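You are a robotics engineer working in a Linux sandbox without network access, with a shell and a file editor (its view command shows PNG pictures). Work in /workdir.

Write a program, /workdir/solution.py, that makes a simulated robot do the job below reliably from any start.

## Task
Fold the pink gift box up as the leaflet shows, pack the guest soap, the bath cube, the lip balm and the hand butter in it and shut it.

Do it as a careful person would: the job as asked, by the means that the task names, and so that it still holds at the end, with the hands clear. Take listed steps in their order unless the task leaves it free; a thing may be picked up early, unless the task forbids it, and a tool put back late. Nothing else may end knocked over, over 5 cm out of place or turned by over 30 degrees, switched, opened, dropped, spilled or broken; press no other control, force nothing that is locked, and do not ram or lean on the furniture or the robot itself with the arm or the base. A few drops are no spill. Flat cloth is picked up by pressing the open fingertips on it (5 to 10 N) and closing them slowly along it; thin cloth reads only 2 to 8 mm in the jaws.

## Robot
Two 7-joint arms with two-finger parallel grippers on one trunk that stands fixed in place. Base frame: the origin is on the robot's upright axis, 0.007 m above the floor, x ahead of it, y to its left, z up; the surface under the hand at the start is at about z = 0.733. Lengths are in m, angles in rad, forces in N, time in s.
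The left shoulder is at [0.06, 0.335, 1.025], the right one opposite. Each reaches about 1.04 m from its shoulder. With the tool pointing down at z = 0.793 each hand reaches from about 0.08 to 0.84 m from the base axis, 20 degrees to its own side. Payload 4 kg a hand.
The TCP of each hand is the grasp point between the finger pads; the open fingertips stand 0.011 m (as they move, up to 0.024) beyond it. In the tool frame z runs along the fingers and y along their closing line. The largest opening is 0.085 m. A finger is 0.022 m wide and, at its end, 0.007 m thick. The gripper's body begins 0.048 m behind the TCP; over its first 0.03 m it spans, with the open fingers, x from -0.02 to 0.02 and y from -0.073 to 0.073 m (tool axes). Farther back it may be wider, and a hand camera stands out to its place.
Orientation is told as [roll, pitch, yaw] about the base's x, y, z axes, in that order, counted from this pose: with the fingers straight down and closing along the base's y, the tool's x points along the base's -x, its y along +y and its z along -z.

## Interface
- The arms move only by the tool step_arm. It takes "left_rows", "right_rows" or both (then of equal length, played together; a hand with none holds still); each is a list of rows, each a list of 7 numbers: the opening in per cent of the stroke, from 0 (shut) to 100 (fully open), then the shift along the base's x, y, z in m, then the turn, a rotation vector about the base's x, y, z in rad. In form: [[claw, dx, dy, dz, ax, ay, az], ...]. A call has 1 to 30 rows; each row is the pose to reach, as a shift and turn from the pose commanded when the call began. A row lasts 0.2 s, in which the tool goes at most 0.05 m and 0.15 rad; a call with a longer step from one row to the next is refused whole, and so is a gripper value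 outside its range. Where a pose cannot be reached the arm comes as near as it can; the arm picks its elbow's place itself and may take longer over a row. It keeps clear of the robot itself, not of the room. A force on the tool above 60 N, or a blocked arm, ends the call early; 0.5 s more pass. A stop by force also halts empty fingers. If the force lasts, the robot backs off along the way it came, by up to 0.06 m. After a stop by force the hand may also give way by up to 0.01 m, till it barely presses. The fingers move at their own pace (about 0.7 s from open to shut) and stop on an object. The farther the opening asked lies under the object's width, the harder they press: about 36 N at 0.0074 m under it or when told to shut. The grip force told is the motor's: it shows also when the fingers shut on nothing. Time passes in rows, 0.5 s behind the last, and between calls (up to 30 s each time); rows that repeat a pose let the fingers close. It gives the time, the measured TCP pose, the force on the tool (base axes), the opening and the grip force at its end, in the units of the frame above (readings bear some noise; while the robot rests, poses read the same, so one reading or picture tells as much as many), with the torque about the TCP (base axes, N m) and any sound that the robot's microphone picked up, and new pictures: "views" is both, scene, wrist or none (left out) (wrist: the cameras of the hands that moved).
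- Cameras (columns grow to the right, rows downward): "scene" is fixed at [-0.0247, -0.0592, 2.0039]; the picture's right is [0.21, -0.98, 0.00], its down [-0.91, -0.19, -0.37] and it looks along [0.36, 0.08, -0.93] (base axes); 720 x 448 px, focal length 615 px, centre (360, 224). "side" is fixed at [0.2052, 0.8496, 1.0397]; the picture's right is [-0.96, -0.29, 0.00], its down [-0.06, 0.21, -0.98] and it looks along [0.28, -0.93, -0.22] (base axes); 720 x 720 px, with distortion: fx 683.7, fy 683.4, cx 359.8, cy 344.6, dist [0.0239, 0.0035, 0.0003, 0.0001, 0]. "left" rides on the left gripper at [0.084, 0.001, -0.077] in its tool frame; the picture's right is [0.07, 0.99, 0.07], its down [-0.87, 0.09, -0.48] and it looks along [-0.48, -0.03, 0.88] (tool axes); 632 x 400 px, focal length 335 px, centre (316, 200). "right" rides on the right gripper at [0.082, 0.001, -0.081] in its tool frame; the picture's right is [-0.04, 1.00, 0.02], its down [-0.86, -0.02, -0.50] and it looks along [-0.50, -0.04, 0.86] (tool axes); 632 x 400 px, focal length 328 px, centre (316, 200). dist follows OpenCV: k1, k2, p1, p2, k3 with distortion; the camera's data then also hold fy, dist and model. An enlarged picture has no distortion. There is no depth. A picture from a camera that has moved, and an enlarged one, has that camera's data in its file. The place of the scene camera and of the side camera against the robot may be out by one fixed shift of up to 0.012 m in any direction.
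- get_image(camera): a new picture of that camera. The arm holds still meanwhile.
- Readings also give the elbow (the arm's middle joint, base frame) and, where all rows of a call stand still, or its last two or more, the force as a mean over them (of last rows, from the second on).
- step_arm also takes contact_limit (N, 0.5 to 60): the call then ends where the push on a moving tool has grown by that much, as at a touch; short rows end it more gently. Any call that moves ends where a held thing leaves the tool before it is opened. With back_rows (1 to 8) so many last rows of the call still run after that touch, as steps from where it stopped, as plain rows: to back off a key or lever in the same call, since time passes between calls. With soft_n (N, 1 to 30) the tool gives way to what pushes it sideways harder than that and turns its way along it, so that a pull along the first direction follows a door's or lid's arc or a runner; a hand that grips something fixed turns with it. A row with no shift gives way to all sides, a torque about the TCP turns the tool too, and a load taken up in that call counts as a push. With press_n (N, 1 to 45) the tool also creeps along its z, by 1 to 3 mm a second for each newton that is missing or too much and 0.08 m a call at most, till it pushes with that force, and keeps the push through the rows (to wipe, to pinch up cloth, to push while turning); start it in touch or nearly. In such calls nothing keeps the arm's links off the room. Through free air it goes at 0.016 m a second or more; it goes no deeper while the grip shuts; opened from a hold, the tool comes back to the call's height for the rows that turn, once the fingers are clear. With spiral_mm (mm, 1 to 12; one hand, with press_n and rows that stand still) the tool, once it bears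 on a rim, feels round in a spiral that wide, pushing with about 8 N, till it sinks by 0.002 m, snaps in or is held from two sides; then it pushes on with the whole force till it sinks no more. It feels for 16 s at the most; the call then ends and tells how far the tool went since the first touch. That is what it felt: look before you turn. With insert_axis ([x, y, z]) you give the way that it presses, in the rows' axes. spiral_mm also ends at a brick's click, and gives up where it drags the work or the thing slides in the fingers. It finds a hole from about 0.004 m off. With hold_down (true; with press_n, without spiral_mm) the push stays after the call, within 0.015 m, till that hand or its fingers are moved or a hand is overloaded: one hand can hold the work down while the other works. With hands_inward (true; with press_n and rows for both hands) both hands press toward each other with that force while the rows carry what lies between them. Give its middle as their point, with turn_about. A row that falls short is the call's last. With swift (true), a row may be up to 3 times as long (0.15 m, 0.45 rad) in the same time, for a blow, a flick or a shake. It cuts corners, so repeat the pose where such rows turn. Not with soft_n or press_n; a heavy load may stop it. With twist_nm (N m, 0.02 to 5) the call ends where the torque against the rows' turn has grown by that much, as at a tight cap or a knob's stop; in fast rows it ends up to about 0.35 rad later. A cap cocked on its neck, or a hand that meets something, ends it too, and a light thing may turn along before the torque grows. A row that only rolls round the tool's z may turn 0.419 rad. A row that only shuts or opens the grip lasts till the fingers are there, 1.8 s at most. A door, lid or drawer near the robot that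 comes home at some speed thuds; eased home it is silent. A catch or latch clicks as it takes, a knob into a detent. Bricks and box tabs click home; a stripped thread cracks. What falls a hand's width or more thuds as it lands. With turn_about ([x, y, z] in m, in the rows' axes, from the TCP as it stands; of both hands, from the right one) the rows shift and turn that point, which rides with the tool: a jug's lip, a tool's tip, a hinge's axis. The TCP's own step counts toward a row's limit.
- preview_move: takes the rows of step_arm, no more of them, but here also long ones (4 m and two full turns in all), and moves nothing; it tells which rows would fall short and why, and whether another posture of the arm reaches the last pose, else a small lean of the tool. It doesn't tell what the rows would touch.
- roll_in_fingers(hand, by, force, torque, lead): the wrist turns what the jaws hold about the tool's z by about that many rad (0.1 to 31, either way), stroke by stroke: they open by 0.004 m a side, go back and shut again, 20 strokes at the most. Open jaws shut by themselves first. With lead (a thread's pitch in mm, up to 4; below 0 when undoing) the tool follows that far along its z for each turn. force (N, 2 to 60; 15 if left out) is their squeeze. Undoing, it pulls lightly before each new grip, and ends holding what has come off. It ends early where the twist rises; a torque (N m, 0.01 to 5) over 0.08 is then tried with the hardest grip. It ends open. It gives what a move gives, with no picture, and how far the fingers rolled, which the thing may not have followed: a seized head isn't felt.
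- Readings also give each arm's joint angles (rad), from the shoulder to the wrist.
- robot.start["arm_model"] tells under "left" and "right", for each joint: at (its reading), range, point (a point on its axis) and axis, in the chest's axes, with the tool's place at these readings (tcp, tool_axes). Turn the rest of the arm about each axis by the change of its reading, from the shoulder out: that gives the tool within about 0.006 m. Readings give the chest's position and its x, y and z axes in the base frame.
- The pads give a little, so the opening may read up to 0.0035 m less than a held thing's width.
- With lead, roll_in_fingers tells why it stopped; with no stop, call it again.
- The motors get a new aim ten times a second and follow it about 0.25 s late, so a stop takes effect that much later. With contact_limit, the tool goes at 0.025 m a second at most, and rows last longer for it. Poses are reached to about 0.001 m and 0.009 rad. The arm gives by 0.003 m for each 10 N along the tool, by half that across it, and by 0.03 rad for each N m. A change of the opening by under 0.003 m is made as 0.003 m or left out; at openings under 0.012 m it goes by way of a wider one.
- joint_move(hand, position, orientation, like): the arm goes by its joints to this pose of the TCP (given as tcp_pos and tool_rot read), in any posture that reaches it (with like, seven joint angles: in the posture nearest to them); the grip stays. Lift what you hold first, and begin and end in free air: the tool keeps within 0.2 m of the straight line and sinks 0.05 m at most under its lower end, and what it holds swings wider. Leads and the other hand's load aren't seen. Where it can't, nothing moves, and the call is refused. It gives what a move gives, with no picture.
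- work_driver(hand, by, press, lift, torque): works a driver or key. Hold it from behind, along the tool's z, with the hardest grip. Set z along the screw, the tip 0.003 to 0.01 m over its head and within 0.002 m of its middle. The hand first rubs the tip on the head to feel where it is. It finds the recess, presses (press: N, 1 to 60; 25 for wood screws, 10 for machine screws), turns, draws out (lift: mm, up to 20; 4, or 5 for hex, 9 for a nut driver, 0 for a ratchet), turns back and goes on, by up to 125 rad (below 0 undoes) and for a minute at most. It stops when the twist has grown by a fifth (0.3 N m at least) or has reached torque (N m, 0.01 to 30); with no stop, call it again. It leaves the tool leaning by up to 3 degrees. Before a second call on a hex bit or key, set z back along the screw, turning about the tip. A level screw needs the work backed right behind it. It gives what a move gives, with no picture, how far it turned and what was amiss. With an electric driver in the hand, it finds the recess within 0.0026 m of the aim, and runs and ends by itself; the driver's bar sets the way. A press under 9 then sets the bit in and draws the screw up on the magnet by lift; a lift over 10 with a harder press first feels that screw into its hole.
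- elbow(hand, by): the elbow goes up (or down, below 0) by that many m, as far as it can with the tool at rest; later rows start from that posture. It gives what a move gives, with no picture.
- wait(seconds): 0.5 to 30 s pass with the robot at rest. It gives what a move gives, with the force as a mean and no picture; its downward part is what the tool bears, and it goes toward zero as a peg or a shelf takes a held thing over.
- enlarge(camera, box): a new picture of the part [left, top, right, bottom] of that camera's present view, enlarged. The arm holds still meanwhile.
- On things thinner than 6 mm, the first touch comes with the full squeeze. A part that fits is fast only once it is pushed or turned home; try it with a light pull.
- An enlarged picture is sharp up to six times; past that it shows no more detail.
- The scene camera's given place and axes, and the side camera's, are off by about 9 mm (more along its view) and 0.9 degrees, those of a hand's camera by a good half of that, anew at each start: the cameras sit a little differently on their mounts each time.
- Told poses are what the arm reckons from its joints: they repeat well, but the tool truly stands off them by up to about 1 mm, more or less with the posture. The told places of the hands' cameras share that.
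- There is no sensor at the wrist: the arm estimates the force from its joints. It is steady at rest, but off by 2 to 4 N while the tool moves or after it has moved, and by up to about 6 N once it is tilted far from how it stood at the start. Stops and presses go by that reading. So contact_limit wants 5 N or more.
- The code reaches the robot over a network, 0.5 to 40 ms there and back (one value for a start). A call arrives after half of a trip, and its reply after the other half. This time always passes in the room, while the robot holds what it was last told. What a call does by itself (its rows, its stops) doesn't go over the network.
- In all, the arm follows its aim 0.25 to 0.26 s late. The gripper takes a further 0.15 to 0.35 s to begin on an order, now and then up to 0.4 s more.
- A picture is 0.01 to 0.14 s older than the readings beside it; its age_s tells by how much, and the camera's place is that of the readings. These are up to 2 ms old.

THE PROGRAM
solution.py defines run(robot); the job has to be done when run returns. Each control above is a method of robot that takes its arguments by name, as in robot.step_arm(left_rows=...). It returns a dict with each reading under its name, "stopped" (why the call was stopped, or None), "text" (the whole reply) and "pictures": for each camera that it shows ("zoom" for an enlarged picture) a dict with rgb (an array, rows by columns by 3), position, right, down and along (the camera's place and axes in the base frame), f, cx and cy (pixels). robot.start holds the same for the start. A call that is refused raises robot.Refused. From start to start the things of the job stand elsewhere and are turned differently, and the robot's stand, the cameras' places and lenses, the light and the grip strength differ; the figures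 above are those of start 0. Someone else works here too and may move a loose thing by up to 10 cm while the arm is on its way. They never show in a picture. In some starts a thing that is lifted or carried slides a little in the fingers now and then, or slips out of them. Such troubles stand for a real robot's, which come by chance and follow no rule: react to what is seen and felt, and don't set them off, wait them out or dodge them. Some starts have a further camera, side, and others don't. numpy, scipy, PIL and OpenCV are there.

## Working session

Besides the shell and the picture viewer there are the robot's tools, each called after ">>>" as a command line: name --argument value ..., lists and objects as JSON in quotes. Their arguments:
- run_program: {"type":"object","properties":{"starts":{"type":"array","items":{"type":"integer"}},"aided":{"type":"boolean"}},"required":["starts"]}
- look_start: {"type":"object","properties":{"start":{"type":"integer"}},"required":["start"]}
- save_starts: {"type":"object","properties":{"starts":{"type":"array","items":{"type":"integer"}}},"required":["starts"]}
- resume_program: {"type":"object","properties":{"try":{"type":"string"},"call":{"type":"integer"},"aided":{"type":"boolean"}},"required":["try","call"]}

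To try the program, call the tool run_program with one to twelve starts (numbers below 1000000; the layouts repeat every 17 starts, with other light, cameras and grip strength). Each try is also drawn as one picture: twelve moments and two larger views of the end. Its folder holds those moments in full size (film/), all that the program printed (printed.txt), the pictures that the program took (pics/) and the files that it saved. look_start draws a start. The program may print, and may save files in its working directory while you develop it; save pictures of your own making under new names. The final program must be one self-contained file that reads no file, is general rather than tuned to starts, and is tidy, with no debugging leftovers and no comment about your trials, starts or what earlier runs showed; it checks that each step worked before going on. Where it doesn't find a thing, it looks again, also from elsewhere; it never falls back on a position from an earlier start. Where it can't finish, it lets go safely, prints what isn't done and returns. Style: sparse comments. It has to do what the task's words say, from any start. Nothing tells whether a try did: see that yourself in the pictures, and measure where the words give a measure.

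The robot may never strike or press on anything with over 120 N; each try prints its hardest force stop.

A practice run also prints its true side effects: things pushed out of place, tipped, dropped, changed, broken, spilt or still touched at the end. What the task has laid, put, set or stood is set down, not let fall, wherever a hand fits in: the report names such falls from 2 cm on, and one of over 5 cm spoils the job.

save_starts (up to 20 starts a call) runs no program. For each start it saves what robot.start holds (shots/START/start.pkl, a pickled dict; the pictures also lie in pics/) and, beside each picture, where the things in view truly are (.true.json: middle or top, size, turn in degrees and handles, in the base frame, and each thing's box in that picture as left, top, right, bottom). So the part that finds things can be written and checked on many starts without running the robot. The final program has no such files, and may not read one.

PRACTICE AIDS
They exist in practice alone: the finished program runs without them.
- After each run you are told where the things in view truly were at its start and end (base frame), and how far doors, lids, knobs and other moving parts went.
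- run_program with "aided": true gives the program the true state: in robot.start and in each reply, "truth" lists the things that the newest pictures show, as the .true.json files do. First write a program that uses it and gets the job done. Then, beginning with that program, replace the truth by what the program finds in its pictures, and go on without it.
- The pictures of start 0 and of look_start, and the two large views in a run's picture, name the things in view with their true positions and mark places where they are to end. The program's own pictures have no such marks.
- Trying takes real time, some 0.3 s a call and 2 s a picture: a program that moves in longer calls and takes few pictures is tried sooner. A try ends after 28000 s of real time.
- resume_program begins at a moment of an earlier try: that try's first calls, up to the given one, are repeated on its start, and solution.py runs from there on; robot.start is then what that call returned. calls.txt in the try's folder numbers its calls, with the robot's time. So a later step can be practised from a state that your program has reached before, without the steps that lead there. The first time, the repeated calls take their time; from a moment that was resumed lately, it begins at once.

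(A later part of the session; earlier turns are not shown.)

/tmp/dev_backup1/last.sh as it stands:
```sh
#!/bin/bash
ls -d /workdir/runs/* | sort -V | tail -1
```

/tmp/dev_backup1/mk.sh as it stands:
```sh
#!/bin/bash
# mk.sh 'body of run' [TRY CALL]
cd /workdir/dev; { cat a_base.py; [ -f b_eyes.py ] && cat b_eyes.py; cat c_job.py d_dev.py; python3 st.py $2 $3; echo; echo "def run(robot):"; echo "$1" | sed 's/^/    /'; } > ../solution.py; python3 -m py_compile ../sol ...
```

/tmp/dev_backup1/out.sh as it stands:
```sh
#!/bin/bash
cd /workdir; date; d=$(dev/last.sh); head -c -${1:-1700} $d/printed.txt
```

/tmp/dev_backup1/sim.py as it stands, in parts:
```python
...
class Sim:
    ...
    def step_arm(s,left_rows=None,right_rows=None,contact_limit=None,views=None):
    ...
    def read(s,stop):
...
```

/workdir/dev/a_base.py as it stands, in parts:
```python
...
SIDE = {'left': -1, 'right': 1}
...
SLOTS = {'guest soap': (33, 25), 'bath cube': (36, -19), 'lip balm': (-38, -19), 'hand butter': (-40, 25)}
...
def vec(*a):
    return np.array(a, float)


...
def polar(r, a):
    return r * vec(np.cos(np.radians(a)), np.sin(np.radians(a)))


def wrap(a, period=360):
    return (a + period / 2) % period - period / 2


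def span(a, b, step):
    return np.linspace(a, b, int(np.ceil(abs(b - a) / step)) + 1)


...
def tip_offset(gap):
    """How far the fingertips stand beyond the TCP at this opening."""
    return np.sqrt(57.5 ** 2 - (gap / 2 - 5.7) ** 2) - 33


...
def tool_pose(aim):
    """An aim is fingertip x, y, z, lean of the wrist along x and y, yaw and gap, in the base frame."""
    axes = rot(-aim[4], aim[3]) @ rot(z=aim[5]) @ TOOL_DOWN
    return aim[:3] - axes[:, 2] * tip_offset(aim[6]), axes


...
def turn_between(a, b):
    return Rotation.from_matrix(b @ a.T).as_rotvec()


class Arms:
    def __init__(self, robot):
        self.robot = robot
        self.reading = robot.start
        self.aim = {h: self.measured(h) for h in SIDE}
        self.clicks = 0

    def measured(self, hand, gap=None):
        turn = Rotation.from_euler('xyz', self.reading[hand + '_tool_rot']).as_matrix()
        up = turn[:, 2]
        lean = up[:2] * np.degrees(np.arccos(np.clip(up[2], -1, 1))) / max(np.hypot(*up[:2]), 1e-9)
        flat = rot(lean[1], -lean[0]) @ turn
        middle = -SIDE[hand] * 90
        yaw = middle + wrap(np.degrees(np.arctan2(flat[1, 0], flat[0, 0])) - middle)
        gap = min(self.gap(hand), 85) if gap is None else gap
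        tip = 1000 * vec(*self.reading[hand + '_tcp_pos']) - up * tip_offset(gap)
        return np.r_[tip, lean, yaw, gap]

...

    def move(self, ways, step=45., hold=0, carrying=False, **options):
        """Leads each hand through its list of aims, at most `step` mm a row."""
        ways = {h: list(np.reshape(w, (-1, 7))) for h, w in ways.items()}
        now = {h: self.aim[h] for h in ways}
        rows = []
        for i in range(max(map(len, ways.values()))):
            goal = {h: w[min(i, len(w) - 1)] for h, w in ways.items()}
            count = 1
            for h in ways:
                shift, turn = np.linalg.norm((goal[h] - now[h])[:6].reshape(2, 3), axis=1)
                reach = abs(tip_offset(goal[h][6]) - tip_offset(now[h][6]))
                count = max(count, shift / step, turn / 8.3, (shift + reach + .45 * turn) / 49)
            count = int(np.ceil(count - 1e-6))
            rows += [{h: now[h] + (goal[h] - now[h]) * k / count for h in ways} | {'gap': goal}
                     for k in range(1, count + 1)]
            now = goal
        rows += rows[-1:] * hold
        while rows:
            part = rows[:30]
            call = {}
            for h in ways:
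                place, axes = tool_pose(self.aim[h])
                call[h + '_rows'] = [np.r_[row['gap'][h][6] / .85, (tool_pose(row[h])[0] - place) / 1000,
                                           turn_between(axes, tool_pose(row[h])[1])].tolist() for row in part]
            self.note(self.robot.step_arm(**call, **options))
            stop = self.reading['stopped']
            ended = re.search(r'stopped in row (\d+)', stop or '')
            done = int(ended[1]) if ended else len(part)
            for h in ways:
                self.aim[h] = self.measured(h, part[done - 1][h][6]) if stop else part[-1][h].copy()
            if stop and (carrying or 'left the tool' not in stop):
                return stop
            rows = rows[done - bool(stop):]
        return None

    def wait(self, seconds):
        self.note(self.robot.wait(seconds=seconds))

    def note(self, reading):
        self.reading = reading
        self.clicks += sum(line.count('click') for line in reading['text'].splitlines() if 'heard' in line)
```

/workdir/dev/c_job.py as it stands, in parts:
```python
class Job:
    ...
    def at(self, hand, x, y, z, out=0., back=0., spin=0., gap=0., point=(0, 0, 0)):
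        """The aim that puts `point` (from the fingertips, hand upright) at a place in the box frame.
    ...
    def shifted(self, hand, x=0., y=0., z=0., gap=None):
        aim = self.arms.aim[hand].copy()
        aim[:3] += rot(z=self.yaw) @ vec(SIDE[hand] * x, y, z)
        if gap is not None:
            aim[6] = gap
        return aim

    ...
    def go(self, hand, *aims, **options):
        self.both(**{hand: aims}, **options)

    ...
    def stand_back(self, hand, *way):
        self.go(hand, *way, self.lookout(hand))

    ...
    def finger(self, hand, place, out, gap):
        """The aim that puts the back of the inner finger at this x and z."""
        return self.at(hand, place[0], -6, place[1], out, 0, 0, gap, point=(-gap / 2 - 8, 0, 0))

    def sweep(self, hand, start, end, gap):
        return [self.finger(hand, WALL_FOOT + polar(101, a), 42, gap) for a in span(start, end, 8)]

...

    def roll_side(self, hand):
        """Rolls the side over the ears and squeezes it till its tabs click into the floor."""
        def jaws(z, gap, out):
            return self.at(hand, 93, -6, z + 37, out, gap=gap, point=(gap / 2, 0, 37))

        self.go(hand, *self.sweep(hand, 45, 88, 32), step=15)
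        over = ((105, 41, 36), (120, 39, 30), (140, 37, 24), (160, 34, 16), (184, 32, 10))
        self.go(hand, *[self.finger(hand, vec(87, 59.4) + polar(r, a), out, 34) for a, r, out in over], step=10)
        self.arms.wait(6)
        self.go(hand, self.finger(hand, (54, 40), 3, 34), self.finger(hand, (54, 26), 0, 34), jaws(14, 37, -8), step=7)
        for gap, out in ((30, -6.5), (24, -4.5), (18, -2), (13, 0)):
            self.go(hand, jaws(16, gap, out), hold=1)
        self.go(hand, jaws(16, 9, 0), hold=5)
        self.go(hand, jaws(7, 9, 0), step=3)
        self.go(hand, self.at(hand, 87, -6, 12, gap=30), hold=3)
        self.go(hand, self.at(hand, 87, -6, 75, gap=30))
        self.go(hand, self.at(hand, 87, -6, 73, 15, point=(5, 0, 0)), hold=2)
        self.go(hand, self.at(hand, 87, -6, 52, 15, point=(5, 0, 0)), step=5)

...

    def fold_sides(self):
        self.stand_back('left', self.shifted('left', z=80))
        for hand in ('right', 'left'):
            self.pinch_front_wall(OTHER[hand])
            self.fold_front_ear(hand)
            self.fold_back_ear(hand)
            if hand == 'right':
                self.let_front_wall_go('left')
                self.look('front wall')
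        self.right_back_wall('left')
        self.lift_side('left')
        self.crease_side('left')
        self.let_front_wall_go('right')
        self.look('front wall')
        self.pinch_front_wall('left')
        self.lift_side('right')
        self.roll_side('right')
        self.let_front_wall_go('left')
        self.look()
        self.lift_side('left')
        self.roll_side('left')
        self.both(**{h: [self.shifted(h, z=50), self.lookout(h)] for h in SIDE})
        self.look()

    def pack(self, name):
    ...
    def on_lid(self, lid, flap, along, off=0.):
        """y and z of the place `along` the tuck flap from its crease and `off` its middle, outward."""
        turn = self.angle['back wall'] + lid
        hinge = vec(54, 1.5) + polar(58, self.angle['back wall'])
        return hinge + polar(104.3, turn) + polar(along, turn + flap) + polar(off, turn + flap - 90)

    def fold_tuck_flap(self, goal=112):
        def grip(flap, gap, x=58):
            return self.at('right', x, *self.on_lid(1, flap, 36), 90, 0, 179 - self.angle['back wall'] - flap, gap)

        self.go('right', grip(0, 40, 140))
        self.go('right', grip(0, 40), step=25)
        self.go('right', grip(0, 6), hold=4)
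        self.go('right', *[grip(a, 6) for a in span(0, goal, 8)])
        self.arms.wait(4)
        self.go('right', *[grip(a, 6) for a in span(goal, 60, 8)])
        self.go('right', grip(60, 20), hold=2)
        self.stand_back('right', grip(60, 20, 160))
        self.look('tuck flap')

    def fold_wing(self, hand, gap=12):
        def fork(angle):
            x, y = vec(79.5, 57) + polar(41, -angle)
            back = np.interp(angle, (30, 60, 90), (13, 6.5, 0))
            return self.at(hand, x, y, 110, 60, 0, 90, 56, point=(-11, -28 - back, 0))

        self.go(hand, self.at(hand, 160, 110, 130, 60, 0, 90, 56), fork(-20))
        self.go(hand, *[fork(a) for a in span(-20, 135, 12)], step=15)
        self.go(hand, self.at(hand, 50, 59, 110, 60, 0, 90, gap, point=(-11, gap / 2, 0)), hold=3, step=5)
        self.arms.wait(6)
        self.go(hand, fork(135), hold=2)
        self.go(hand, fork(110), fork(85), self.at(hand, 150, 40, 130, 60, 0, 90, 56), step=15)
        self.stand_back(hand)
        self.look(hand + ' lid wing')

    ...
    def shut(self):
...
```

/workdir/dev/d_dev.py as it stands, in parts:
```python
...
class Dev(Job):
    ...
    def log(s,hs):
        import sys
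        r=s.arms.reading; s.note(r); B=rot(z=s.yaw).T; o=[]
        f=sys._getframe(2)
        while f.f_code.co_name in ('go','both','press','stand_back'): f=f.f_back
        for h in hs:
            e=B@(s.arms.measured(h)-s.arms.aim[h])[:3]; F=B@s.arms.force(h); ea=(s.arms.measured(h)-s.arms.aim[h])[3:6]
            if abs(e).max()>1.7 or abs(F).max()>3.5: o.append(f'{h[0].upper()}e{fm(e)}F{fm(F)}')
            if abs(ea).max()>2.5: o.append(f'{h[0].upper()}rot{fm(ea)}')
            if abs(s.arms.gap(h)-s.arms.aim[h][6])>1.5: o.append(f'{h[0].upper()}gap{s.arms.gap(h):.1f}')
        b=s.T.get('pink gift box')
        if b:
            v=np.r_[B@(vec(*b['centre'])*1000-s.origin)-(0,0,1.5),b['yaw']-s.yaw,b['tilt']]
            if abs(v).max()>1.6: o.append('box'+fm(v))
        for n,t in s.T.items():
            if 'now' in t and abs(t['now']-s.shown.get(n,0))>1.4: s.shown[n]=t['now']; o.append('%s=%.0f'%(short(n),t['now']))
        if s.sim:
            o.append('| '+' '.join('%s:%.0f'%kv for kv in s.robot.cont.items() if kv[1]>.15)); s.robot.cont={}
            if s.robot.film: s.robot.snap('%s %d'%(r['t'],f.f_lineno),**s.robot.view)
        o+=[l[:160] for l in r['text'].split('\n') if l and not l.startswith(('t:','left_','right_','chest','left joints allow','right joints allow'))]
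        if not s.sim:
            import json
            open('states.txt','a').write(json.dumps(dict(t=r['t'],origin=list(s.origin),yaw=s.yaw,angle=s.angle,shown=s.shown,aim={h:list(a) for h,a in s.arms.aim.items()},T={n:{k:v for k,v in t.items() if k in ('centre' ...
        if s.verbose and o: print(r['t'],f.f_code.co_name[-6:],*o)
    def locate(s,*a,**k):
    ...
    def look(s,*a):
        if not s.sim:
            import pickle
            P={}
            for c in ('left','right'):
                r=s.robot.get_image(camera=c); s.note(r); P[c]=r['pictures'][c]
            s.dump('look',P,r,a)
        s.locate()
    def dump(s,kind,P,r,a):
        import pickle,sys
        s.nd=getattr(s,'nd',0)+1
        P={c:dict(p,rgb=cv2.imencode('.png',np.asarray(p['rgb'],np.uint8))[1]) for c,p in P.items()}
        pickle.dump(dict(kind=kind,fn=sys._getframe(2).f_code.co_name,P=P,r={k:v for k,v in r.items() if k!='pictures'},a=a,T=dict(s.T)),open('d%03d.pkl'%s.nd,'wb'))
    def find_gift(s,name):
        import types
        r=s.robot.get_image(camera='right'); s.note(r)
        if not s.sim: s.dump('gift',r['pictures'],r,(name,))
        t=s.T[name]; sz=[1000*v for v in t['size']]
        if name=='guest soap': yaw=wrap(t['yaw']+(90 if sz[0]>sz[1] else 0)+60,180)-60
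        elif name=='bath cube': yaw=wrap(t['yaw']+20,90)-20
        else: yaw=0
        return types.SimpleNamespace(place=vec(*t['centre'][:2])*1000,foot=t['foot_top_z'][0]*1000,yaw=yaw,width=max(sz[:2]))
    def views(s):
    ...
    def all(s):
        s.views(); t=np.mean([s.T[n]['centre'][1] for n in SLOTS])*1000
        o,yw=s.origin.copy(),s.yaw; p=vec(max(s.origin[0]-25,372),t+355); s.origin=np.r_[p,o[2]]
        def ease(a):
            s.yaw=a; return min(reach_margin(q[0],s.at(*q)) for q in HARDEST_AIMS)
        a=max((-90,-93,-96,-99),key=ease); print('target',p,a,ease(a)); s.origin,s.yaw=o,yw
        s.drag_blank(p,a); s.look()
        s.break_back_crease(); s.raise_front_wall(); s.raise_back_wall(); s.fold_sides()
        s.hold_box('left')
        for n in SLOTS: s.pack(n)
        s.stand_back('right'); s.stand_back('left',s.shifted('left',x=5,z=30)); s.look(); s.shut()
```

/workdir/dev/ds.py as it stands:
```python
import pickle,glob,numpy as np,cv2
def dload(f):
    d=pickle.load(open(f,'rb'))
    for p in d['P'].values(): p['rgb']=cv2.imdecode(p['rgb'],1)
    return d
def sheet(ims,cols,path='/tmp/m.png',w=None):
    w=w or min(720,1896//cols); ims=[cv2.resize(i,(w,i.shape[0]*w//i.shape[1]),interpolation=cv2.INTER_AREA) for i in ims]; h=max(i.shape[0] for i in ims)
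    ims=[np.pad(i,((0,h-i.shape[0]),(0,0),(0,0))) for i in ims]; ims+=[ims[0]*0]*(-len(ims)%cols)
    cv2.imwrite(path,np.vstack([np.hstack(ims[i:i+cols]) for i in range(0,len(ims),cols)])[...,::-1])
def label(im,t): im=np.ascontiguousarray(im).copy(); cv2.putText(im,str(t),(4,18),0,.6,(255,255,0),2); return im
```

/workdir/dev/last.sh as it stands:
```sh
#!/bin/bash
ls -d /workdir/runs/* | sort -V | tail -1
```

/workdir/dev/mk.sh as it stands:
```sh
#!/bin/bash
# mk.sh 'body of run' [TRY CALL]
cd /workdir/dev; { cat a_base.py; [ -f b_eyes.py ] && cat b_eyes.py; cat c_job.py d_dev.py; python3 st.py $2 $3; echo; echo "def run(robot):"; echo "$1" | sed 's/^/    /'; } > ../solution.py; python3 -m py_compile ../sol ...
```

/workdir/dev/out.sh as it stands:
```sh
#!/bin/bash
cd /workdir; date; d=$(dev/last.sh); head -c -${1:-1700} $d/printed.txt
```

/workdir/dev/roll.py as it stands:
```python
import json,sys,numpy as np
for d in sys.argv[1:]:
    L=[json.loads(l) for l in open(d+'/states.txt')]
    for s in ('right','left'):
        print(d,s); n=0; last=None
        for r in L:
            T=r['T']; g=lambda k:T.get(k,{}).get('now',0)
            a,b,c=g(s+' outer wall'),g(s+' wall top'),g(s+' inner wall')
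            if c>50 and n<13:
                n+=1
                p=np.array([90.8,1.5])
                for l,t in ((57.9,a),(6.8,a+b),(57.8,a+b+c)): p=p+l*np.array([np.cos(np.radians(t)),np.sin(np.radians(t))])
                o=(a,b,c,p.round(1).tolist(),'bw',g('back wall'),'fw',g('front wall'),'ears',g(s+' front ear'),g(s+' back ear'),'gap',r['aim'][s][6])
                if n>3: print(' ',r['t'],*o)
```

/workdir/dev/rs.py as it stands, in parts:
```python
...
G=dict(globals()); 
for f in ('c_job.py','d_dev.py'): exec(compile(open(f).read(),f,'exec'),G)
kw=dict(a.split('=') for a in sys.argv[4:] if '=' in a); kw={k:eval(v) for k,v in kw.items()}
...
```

```bash
cd /workdir/dev && python3 - <<'E'
s=open('a_base.py').read()
i=s.index("    def move(self"); j=s.index("    def wait(self")
s=s[:i]+'''    def move(self, ways, step=45., hold=0, carrying=False, **options):
        """Leads each hand through its list of aims, at most `step` mm a row; tells what stopped it."""
        ways = {h: np.reshape(way, (-1, 7)) for h, way in ways.items()}
        goals = [{h: way[min(i, len(way) - 1)] for h, way in ways.items()} for i in range(max(map(len, ways.values())))]
        goals += goals[-1:] * hold
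        for _ in range(12):
            rows = self.rows_through(goals, step)[:30]
            call = {}
            for h in ways:
                place, axes = tool_pose(self.aim[h])
                call[h + '_rows'] = [np.r_[goals[i][h][6] / .85, (tool_pose(row[h])[0] - place) / 1000,
                                           turn_between(axes, tool_pose(row[h])[1])].tolist() for i, row in rows]
            self.note(self.robot.step_arm(**call, **options))
            stop, short = self.reading['stopped'], 'out of reach' in self.reading['text']
            ended = re.search(r'row (\\d+)', stop or '')
            i, row = rows[int(ended[1]) - 1 if ended else -1]
            for h in ways:
                self.aim[h] = self.measured(h, row[h][6]) if stop or short else row[h].copy()
            if short and max(np.linalg.norm((self.aim[h] - rows[-1][1][h])[:6]) for h in ways) > 5:
                return 'out of reach'
            if stop and (carrying or 'left the tool' not in stop):
                return stop
            goals = goals[i + (row is goals[i] and not stop):]
            if not goals:
                return None
        return 'no headway'

    def rows_through(self, goals, step):
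        rows, now = [], self.aim
        for i, goal in enumerate(goals):
            count = 1
            for h in goal:
                shift, turn = np.linalg.norm((goal[h] - now[h])[:6].reshape(2, 3), axis=1)
                reach = abs(tip_offset(goal[h][6]) - tip_offset(now[h][6]))
                count = max(count, shift / step, turn / 8.3, (shift + reach + .45 * turn) / 49)
            count = int(np.ceil(count - 1e-6))
            rows += [(i, {h: now[h] + (goal[h] - now[h]) * k / count for h in goal}) for k in range(1, count)]
            rows.append((i, goal))
            now = goal
        return rows

'''+s[j:]
open('a_base.py','w').write(s)

s=open('c_job.py').read()
i=s.index("    def roll_side(self"); j=s.index("    def fold_sides(self")
s=s[:i]+'''    def jaws(self, hand, z, gap, out):
        """The aim with the outer pad against the side wall."""
        return self.at(hand, 93, -6, z + 37, out, gap=gap, point=(gap / 2, 0, 37))

    def roll_side(self, hand):
        """Rolls the side over the ears and draws its inner wall up to the slots."""
        self.go(hand, *self.sweep(hand, 45, 88, 32), step=15)
        over = ((105, 41, 36), (120, 39, 30), (140, 37, 24), (160, 34, 16), (184, 32, 10))
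        self.go(hand, *[self.finger(hand, vec(87, 59.4) + polar(r, a), out, 34) for a, r, out in over], step=10)
        self.arms.wait(6)
        self.go(hand, self.finger(hand, (54, 40), 3, 34), self.finger(hand, (54, 26), 0, 34),
                self.jaws(hand, 14, 37, -8), step=7)
        self.arms.clicks = 0
        for gap, out in ((30, -6.5), (24, -4.5), (18, -2), (13, 0)):
            self.go(hand, self.jaws(hand, 15, gap, out), hold=2)
        self.seat_tabs(hand)

    def seat_tabs(self, hand):
        for gap, out in ((9, 0), (5, -2), (0, -3)):
            self.go(hand, self.jaws(hand, 14, gap, out), hold=5)
            self.go(hand, self.jaws(hand, 7, gap, out), step=3)
            if self.arms.clicks >= 2:
                break
        self.go(hand, self.at(hand, 87, -6, 12, gap=30), hold=3)
        self.go(hand, self.at(hand, 87, -6, 75, gap=30))
        self.go(hand, self.at(hand, 87, -6, 73, 15, point=(5, 0, 0)), hold=2)
        self.go(hand, self.at(hand, 87, -6, 52, 15, point=(5, 0, 0)), step=5)

    def hold_box(self, hand):
        """Lays the fingers on top of a finished side, clear of the lid's way."""
        self.go(hand, self.at(hand, 120, -15, 110, 70, 0, 90), self.at(hand, 87.5, -15, 80, 80, 0, 90), hold=1)
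        self.go(hand, self.at(hand, 87.5, -15, 59.5, 80, 0, 90), step=4)
        self.look()

'''+s[j:]
i=s.index("    def fold_tuck_flap(self"); j=s.index("    def fold_wing(self")
s=s[:i]+'''    def fold_tuck_flap(self, goal=125):
        def grip(flap, gap, x=58):
            return self.at('right', x, *self.on_lid(2, flap, 36), 90, 0, 358 - self.angle['back wall'] - flap, gap)

        self.go('right', self.at('right', 170, 20, 200, 70, 0, 200, 40), grip(0, 40, 150))
        self.go('right', grip(0, 40), step=25)
        self.go('right', grip(0, 6), hold=4)
        self.go('right', *[grip(a, 6) for a in span(0, goal, 8)])
        self.arms.wait(6)
        self.go('right', *[grip(a, 6) for a in span(goal, 68, 8)])
        self.go('right', grip(68, 20), hold=2)
        self.stand_back('right', grip(68, 20, 160))
        self.look('tuck flap')

'''+s[j:]
open('c_job.py','w').write(s)

s=open('d_dev.py').read()
s=s.replace("dict(t=r['t'],origin","dict(t=r['t'],fn=f.f_code.co_name,q={h:r[h+'_joint angles'] for h in SIDE},el={h:r[h+'_elbow'] for h in SIDE},origin")
s=s.replace("if abs(e).max()>1.7 or abs(F).max()>3.5:","if abs(e).max()>3.2 or abs(F).max()>6.5:")
s=s.replace("""        if name=='guest soap': yaw=wrap(t['yaw']+(90 if sz[0]>sz[1] else 0)+60,180)-60
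        elif name=='bath cube': yaw=wrap(t['yaw']+20,90)-20
        else: yaw=0
""","""        if name=='guest soap': yaw=wrap(t['yaw']+(90 if sz[0]>sz[1] else 0)+90,180)-90
        elif name=='bath cube': yaw=wrap(t['yaw']+130,90)-130
        else: yaw=-90
""")
s=s.replace("""        s.hold_box('left')
        for n in SLOTS: s.pack(n)
        s.stand_back('right'); s.stand_back('left',s.shifted('left',x=5,z=30)); s.look(); s.shut()""","""        s.rest()
    def rest(s):
        for n in SLOTS: s.pack(n)
        s.stand_back('right'); s.look(); s.shut()""")
s=s.replace("r={k:v for k,v in r.items() if k!='pictures'},a=a,T=dict(s.T))","r={k:v for k,v in s.arms.reading.items() if k not in ('pictures','arm_model','truth')},a=a,T=dict(s.T),seen=[t['name'] for t in r.get('truth') or []],origin=s.origin,yaw=s.yaw,angle=dict(s.angle),aim=dict(s.arms.aim))")
s=s.replace("        if s.verbose and o:","        if s.arms.clicks!=getattr(s,'cl',0): s.cl=s.arms.clicks; o.append('clicks=%d'%s.cl)\n        if s.verbose and o:")
open('d_dev.py','w').write(s)
E
python3 rs.py - z 'j.all(); print([(n,(rot(z=-j.yaw)@(vec(*j.T[n]["centre"])*1000-j.origin)).round()) for n in SLOTS])' > /tmp/o.txt 2>&1; sh flt.sh < /tmp/o.txt | tail -16 | cut -c1-220; grep  REACH /tmp/o.txt; grep -n "27[5-9]\.[0-9] s" ../runs/037_start14/calls.txt;  grep -n "31[0-3]\.[0-9] s" ../runs/037_start3/calls.txt; cat st.py
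```

```text
356.9 d_wing box[2 0 0 -0 0] bw=84 l=0 llG=126 | 
359.2 d_wing bw=85 llG=93 | 
366.9 ld_box Le[0 -2 12]F[0 -2 29] bw=87 | Lpad/lwt:33
368.8 er_lid | Lpad/lwt:37
372.9 er_lid box[1 -5 0 -1 0] bw=91 l=22 | Lpad/lwt:41
374.6 er_lid box[1 -6 0 -1 0] fw=88 | Lpad/lwt:35
376.5 lid_in | Lpad/lwt:36
380.6 lid_in bw=90 l=59 tf=104 | Lpad/lwt:34 Rpad/tf:4 Rpad/l:7
382.3 lid_in l=73 | Rpad/tf:4 Lpad/lwt:32
384.2 lid_in box[1 -6 0 -1 0] fw=83 bw=91 l=79 tf=95 | Lpad/lwt:41 lfe/lwt:22 rfe/rwt:11 Rpad/l:4
386.5 lid_in Re[-1 -0 4]F[-2 -1 11] box[0 -6 -0 -2 0] l=91 tf=88 | Rpad/l:14 Lpad/lwt:39 f/tf:8
387.3 lid_in box[0 -7 0 -1 0] | f/tf:9 Rpad/l:14 Lpad/lwt:31
389.8 lid_in box[0 -6 0 -2 0] l=89 tf=90 | f/tf:8 Rpad/l:12 Lpad/lwt:33
391.7 lid_in box[0 -6 0 -2 0] l=87 | Lpad/lwt:33
393.4 shut tf=92 | Lpad/lwt:25
[('guest soap', array([29., 30., 14.])), ('bath cube', array([ 34., -24., 15.])), ('lip balm', array([-40., -21., 13.])), ('hand butter', array([-51., 30., 15.]))]
REACH left 21
REACH left 25
REACH left 12
REACH left 12
REACH left 25
REACH left 12
REACH left 15
REACH left 14
REACH left 15
156:156 276.1 s step_arm
157:157 277.8 s step_arm
158:158 278.9 s step_arm
178:178 310.9 s step_arm
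179:179 312.6 s step_arm
180:180 313.8 s step_arm
import sys,json,os
if len(sys.argv)>2 and os.path.exists(f'/workdir/runs/{sys.argv[1]}/states.txt'):
    d='/workdir/runs/'+sys.argv[1]
    t=[float(l.split()[1]) for l in open(d+'/calls.txt') if l.split()[0]==sys.argv[2]][0]
    S=[json.loads(l) for l in open(d+'/states.txt')]
    print('STATE =',[s for s in S if s['t']<t+.11][-1])
```

```bash
cd /workdir/dev && python3 - <<'E'
s=open('a_base.py').read()
s=s.replace("self.aim = {h: self.measured(h) for h in SIDE}","self.aim = {h: np.zeros(7) for h in SIDE}\n        self.aim = {h: self.measured(h) for h in SIDE}")
s=s.replace("    def measured(self, hand, gap=None):\n","    def measured(self, hand, near=None):\n        \"\"\"The aim at which the hand stands, with the gap and the winding of the aim `near`.\"\"\"\n        near = self.aim[hand] if near is None else near\n")
s=s.replace("""        middle = -SIDE[hand] * 90
        yaw = middle + wrap(np.degrees(np.arctan2(flat[1, 0], flat[0, 0])) - middle)
        gap = min(self.gap(hand), 85) if gap is None else gap
        tip = 1000 * vec(*self.reading[hand + '_tcp_pos']) - up * tip_offset(gap)
        return np.r_[tip, lean, yaw, gap]""","""        yaw = near[5] + wrap(np.degrees(np.arctan2(flat[1, 0], flat[0, 0])) - near[5])
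        tip = 1000 * vec(*self.reading[hand + '_tcp_pos']) - up * tip_offset(near[6])
        return np.r_[tip, lean, yaw, near[6]]""")
s=s.replace("self.aim = {h: np.zeros(7) for h in SIDE}\n        self.aim = {h: self.measured(h) for h in SIDE}","self.aim = {h: self.measured(h, vec(0, 0, 0, 0, 0, 0, 85)) for h in SIDE}")
s=s.replace("self.measured(h, row[h][6]) if stop","self.measured(h, row[h]) if stop")
open('a_base.py','w').write(s)
E
./mk.sh "j=Dev(robot); j.seat_tabs('right'); j.let_front_wall_go('left'); j.look(); j.lift_side('left'); j.roll_side('left')
j.both(**{h: [j.shifted(h, z=50), j.lookout(h)] for h in SIDE}); j.look(); j.rest()" 037_start14 156
```

```text
(no output)
```

>>> resume_program --try "037_start14" --call 156 --aided true

```text
start 14: the program ran to its end; ended at 527 s after 161 calls; force stops 0; side effects: none; picture: runs/038_start14/film.png
truly, at the start (base frame, m): pink gift box middle [0.316, 0.218, 0.748], turned -101.0 degrees; guest soap middle [0.425, -0.152, 0.76], turned -16.0 degrees; pink gift box inside top [0.32, 0.217, 0.75], turned -101.0 degrees; bath cube middle [0.307, -0.173, 0.761], turned -116.0 degrees; lip balm middle [0.334, -0.113, 0.76], turned -110.0 degrees; hand butter middle [0.399, -0.209, 0.761], turned -110.0 degrees; pink gift box left lid wing middle [0.497, 0.285, 0.748], turned to 0.0 degrees (shut 90.0, open 0.0); pink gift box lid middle [0.477, 0.186, 0.748], turned to -0.0 degrees (shut 90.0, open 0.0); pink gift box left back ear middle [0.418, 0.311, 0.748], turned to 0.0 degrees (shut 90.0, open 0.0); pink gift box back wall middle [0.398, 0.202, 0.748], turned to -0.0 degrees (shut 90.0, open 0.0); pink gift box tuck flap middle [0.554, 0.171, 0.748], turned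 to -0.0 degrees (shut 90.0, open 0.0); gift tray middle [0.367, -0.16, 0.753], turned -110.0 degrees; pink gift box left outer wall middle [0.339, 0.336, 0.748], turned to -0.0 degrees (shut 90.0, open 0.0); pink gift box right lid wing middle [0.458, 0.087, 0.748], turned to 0.0 degrees (shut 90.0, open 0.0); pink gift box left wall top middle [0.346, 0.368, 0.748], turned to 0.0 degrees (shut 90.0, open 0.0); pink gift box left inner wall middle [0.352, 0.399, 0.748], turned to 0.0 degrees (shut 90.0, open 0.0)
truly, at the end (base frame, m): pink gift box middle [0.381, 0.2, 0.748], turned -96.0 degrees; guest soap middle [0.393, 0.164, 0.759], turned 82.0 degrees; pink gift box inside top [0.385, 0.2, 0.75], turned -96.0 degrees; bath cube middle [0.356, 0.165, 0.76], turned -7.0 degrees; lip balm middle [0.365, 0.241, 0.759], turned -26.0 degrees; hand butter middle [0.405, 0.237, 0.76], turned -24.0 degrees; pink gift box right wall top middle [0.371, 0.113, 0.806], turned to 91.4 degrees (shut 90.0, open 0.0); pink gift box left wall top middle [0.39, 0.287, 0.806], turned to 89.8 degrees (shut 90.0, open 0.0); pink gift box right outer wall middle [0.371, 0.109, 0.778], turned to 89.5 degrees (shut 90.0, open 0.0); pink gift box left outer wall middle [0.39, 0.29, 0.778], turned to 89.5 degrees (shut 90.0, open 0.0); pink gift box right lid wing middle [0.373, 0.121, 0.783], turned to 91.9 degrees (shut 90.0, open 0.0); pink gift box right inner wall middle [0.372, 0.117, 0.778], turned to 87.9 degrees (shut 90.0, open 0.0); pink gift box left lid wing middle [0.39, 0.277, 0.783], turned to 95.0 degrees (shut 90.0, open 0.0); pink gift box right front ear middle [0.341, 0.116, 0.776], turned to 89.5 degrees (shut 90.0, open 0.0); pink gift box left inner wall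 middle [0.39, 0.283, 0.778], turned to 89.5 degrees (shut 90.0, open 0.0); pink gift box left front ear middle [0.36, 0.29, 0.776], turned to 89.5 degrees (shut 90.0, open 0.0)
truly, parts that move: pink gift box left lid wing turns from 90 (shut) to 0 (open) degrees: 0 at the start, 0 to 160.9 on the way, 95 at the end; pink gift box lid turns from 90 (shut) to 0 (open) degrees: -0 at the start, -2.6 to 91.4 on the way, 91.4 at the end; pink gift box left back ear turns from 90 (shut) to 0 (open) degrees: 0 at the start, -41.2 to 155 on the way, 90 at the end; pink gift box back wall turns from 90 (shut) to 0 (open) degrees: -0 at the start, -0 to 152 on the way, 91.1 at the end; pink gift box tuck flap turns from 90 (shut) to 0 (open) degrees: -0 at the start, -0 to 121.5 on the way, 88.2 at the end; pink gift box left outer wall turns from 90 (shut) to 0 (open) degrees: -0 at the start, -0.1 to 90.4 on the way, 89.5 at the end; pink gift box right lid wing turns from 90 (shut) to 0 (open) degrees: 0 at the start, -12.6 to 160.1 on the way, 91.9 at the end; pink gift box left wall top turns from 90 (shut) to 0 (open) degrees: 0 at the start, 0 to 98.1 on the way, 89.8 at the end
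277.8 t_tabs riw=107 rwt=73
279.8 t_tabs riw=100 rwt=80
281.5 t_tabs Rgap9.4 box[2 -1 1 0 1] heard: click, click clicks=2
282.6 t_tabs Re[-3 -0 6]F[-1 -1 4] Rgap9.4
287.9 t_tabs Re[-1 0 8]F[1 -1 15] riw=92 rwt=88
290.9 all_go bw=88 riw=90 rwt=91
296.5 t_side low=48
298.7 l_side low=84 lwt=4 liw=4
300.9 l_side low=86 lwt=88 liw=11
307.4 l_side lwt=90 liw=9
309.5 l_side low=89 lwt=98 liw=56 lfe=90
310.6 l_side liw=62 clicks=0
311.8 l_side lwt=90 liw=74
313.4 l_side low=90 lwt=73 liw=97
314.5 l_side liw=102
316.8 t_tabs Le[-0 -0 4]F[0 2 2] liw=108
317.9 t_tabs Le[-0 -0 10]F[-1 -1 20] lwt=78 liw=103
319.6 t_tabs Lgap9.4 box[-2 -0 -0 0 0]
320.7 t_tabs Le[3 -0 10]F[4 -1 21] Lgap9.7 box[-2 -0 -0 0 0] lwt=80 liw=100 heard: click, click clicks=2
322.1 t_tabs box[-2 -0 -0 0 0]
323.0 t_tabs box[-2 -0 -0 0 0]
324.3 t_tabs box[-2 -0 -0 0 0]
325.9 t_tabs Le[0 -0 7]F[-1 -1 16] box[-2 -0 -0 0 0] lwt=91 liw=90 riw=88
334.5 pack Rgap52.6
339.0 pack Rgap52.6 box[1 2 1 1 1] l=0
341.1 pack Rgap52.6 box[0 6 -0 1 0]
342.2 pack Rgap52.6 box[0 6 -0 1 0]
343.5 pack box[0 7 -0 1 0]
345.4 pack box[0 7 -0 1 0]
346.3 pack box[0 7 -0 1 0]
353.2 pack Rgap34.6
357.9 pack Rgap33.8
360.0 pack Rgap33.8
361.1 pack Rgap33.8
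371.9 pack Rgap37.4
376.3 pack Rgap37.4
377.6 pack Rgap37.4
378.8 pack Rgap37.4
388.6 pack Rgap38.5
393.1 pack Rgap38.5 l=-2
394.4 pack Rgap38.5 box[-1 3 0 -1 0]
395.5 pack Rgap38.5 box[-1 4 0 -1 0]
396.9 pack box[-1 4 0 -1 0]
398.0 pack box[-1 4 0 -1 0]
399.4 pack box[-1 4 0 -1 0]
407.5 t_wall Lgap2.9
408.3 t_wall Le[-0 -0 3]F[-3 -2 2] Lgap2.9
417.1 k_flap l=1 bw=90
421.0 k_flap Re[1 -2 3]F[-4 -5 7] Rgap3.2 l=6 tf=121 rlG=-13
430.0 k_flap Rgap2.9 l=3 tf=65 rlG=-1
431.5 k_flap l=1
440.8 d_wing rlG=136
442.1 d_wing rlG=160
450.3 d_wing l=-1 rlG=132
452.8 d_wing rlG=94
460.2 t_wall box[-0 2 -0 1 0]
462.2 t_wall Rgap2.9
462.9 t_wall Rgap2.9
468.0 d_wing box[2 1 -0 0 0] llG=132
469.3 d_wing llG=161
477.5 d_wing llG=133
479.8 d_wing llG=95
482.4 all_go rlG=92
488.0 ld_box Le[0 -0 12]F[1 0 23]
495.2 er_lid l=21
504.9 lid_in l=54 tf=109
506.7 lid_in l=70
508.6 lid_in l=78 tf=100
510.9 lid_in Re[-0 0 4]F[1 -1 3] l=91 tf=88
524.9 lid_in bw=91
```

```bash
cd /workdir/runs; ../dev/out.sh 1500 | cut -c1-200; python3 ../dev/roll.py $(../dev/last.sh)
```

```text
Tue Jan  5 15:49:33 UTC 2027
277.8 t_tabs riw=107 rwt=73
279.8 t_tabs riw=100 rwt=80
281.5 t_tabs Rgap9.4 box[2 -1 1 0 1] heard: click, click clicks=2
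282.6 t_tabs Re[-3 -0 6]F[-1 -1 4] Rgap9.4
287.9 t_tabs Re[-1 0 8]F[1 -1 15] riw=92 rwt=88
290.9 all_go bw=88 riw=90 rwt=91
296.5 t_side low=48
298.7 l_side low=84 lwt=4 liw=4
300.9 l_side low=86 lwt=88 liw=11
307.4 l_side lwt=90 liw=9
309.5 l_side low=89 lwt=98 liw=56 lfe=90
310.6 l_side liw=62 clicks=0
311.8 l_side lwt=90 liw=74
313.4 l_side low=90 lwt=73 liw=97
314.5 l_side liw=102
316.8 t_tabs Le[-0 -0 4]F[0 2 2] liw=108
317.9 t_tabs Le[-0 -0 10]F[-1 -1 20] lwt=78 liw=103
319.6 t_tabs Lgap9.4 box[-2 -0 -0 0 0]
320.7 t_tabs
/workdir/runs/038_start14 right
  282.6 90.4 80.3 100.1 [84.5, 2.7] bw 86.2 fw 90.1 ears 89.8 89.9 gap 5.0
  284.0 89.6 80.5 98.7 [83.3, 2.8] bw 86.2 fw 90.1 ears 89.5 89.5 gap 30.0
  285.0 89.6 80.5 98.7 [83.3, 2.8] bw 86.2 fw 90.1 ears 89.5 89.5 gap 30.0
  286.4 89.6 80.5 98.7 [83.3, 2.8] bw 86.2 fw 90.1 ears 89.5 89.5 gap 0.0
  287.9 90.4 88.5 91.9 [84.4, 1.7] bw 86.2 fw 90.1 ears 90.1 90.1 gap 0.0
  289.2 90.4 89.4 91.0 [84.4, 1.6] bw 86.2 fw 90.1 ears 90.0 90.1 gap 0.0
  290.9 90.4 90.9 89.5 [84.4, 1.4] bw 88.1 fw 90.1 ears 90.1 90.1 gap 0.0
  294.4 90.4 91.0 89.4 [84.4, 1.4] bw 88.1 fw 90.1 ears 90.1 90.1 gap 0.0
  296.5 90.4 91.0 89.4 [84.4, 1.4] bw 88.1 fw 90.1 ears 90.0 90.1 gap 0.0
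  298.7 90.4 91.0 89.4 [84.4, 1.4] bw 88.1 fw 90.1 ears 90.0 90.1 gap 0.0
/workdir/runs/038_start14 left
  313.4 90.4 73.0 97.4 [74.6, 4.3] bw 88.1 fw 90.1 ears 90.2 90.1 gap 18.0
  314.5 89.4 71.7 101.8 [77.8, 4.2] bw 88.1 fw 90.1 ears 89.5 89.4 gap 13.0
  316.8 89.9 72.2 107.9 [84.4, 3.7] bw 88.1 fw 90.1 ears 89.5 89.5 gap 9.0
  317.9 89.9 77.8 102.6 [84.6, 3.0] bw 88.1 fw 90.1 ears 89.5 89.5 gap 9.0
  319.6 90.3 78.9 101.4 [84.4, 2.9] bw 88.1 fw 90.1 ears 89.8 89.8 gap 5.0
  320.7 90.4 79.9 100.5 [84.5, 2.7] bw 88.1 fw 90.1 ears 89.8 89.8 gap 5.0
  322.1 89.6 80.0 99.2 [83.3, 2.8] bw 88.1 fw 90.1 ears 89.5 89.5 gap 30.0
  323.0 89.6 80.0 99.2 [83.3, 2.8] bw 88.1 fw 90.1 ears 89.5 89.5 gap 30.0
  324.3 89.6 80.0 99.2 [83.3, 2.8] bw 88.1 fw 90.1 ears 89.5 89.5 gap 0.0
  325.9 89.6 90.9 89.5 [84.4, 1.5] bw 88.1 fw 90.1 ears 89.6 89.6 gap 0.0
```

```bash
cd /workdir/runs; cat > ../dev/elb.py <<'E'
import json,sys,numpy as np
lim=np.array([3.054,2.199,3.054,2.53,3.054,2.042,3.054])
for d in sys.argv[1:]:
    L=[json.loads(l) for l in open(d+'/states.txt')]; R={}
    for r in L:
        for h in ('left','right'): R.setdefault((r['fn'],h),[]).append(np.r_[r['el'][h],lim-np.abs(r['q'][h])])
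    print(d)
    for (f,h),v in R.items():
        v=np.array(v); k=v[:,2].argmin(); m=v[:,3:].min(0)
        if v[k,2]<1.08 or m.min()<.1: print('  ',f,h,'elbow',v[k,:3].round(2),'j%d %.2f'%(m.argmin()+1,m.min()))
E
python3 ../dev/elb.py 038_start14
```

```text
038_start14
   lift_side left elbow [0.12 0.75 1.  ] j7 0.09
   roll_side left elbow [0.17 0.74 1.05] j4 0.29
   fold_tuck_flap right elbow [ 0.43 -0.5   0.92] j4 0.29
   fold_wing left elbow [0.25 0.7  1.08] j4 0.22
   hold_box left elbow [0.13 0.74 0.95] j2 0.43
   lower_lid left elbow [0.13 0.74 0.95] j2 0.43
   tuck_lid_in left elbow [0.13 0.74 0.95] j2 0.43
```

View /workdir/runs/038_start14/film.png

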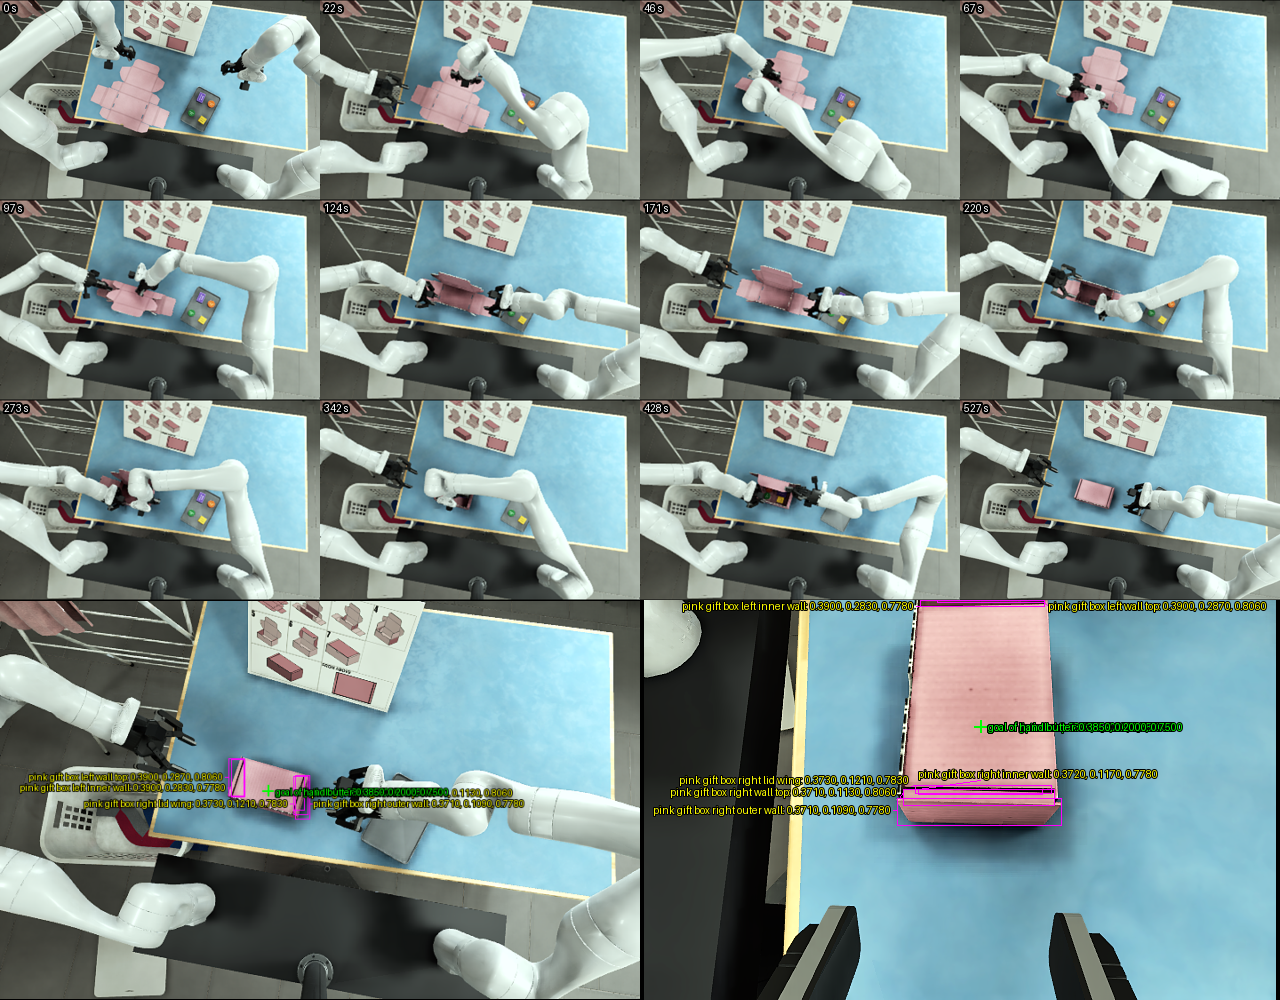

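```bash
cd /workdir/dev && python3 - <<'E'
from ds import *
ims=[]
for r,k in (('037_start3',8),('037_start3',9),('037_start3',11),('037_start3',12),('037_start3',14),('037_start3',16),('037_start3',18),('037_start3',20)):
    for c in ('left','right'): ims.append(label(dload(f'/workdir/runs/{r}/d{k:03d}.pkl')['P'][c]['rgb'],(k,c)))
sheet(ims,4)
E
```

```text
(no output)
```

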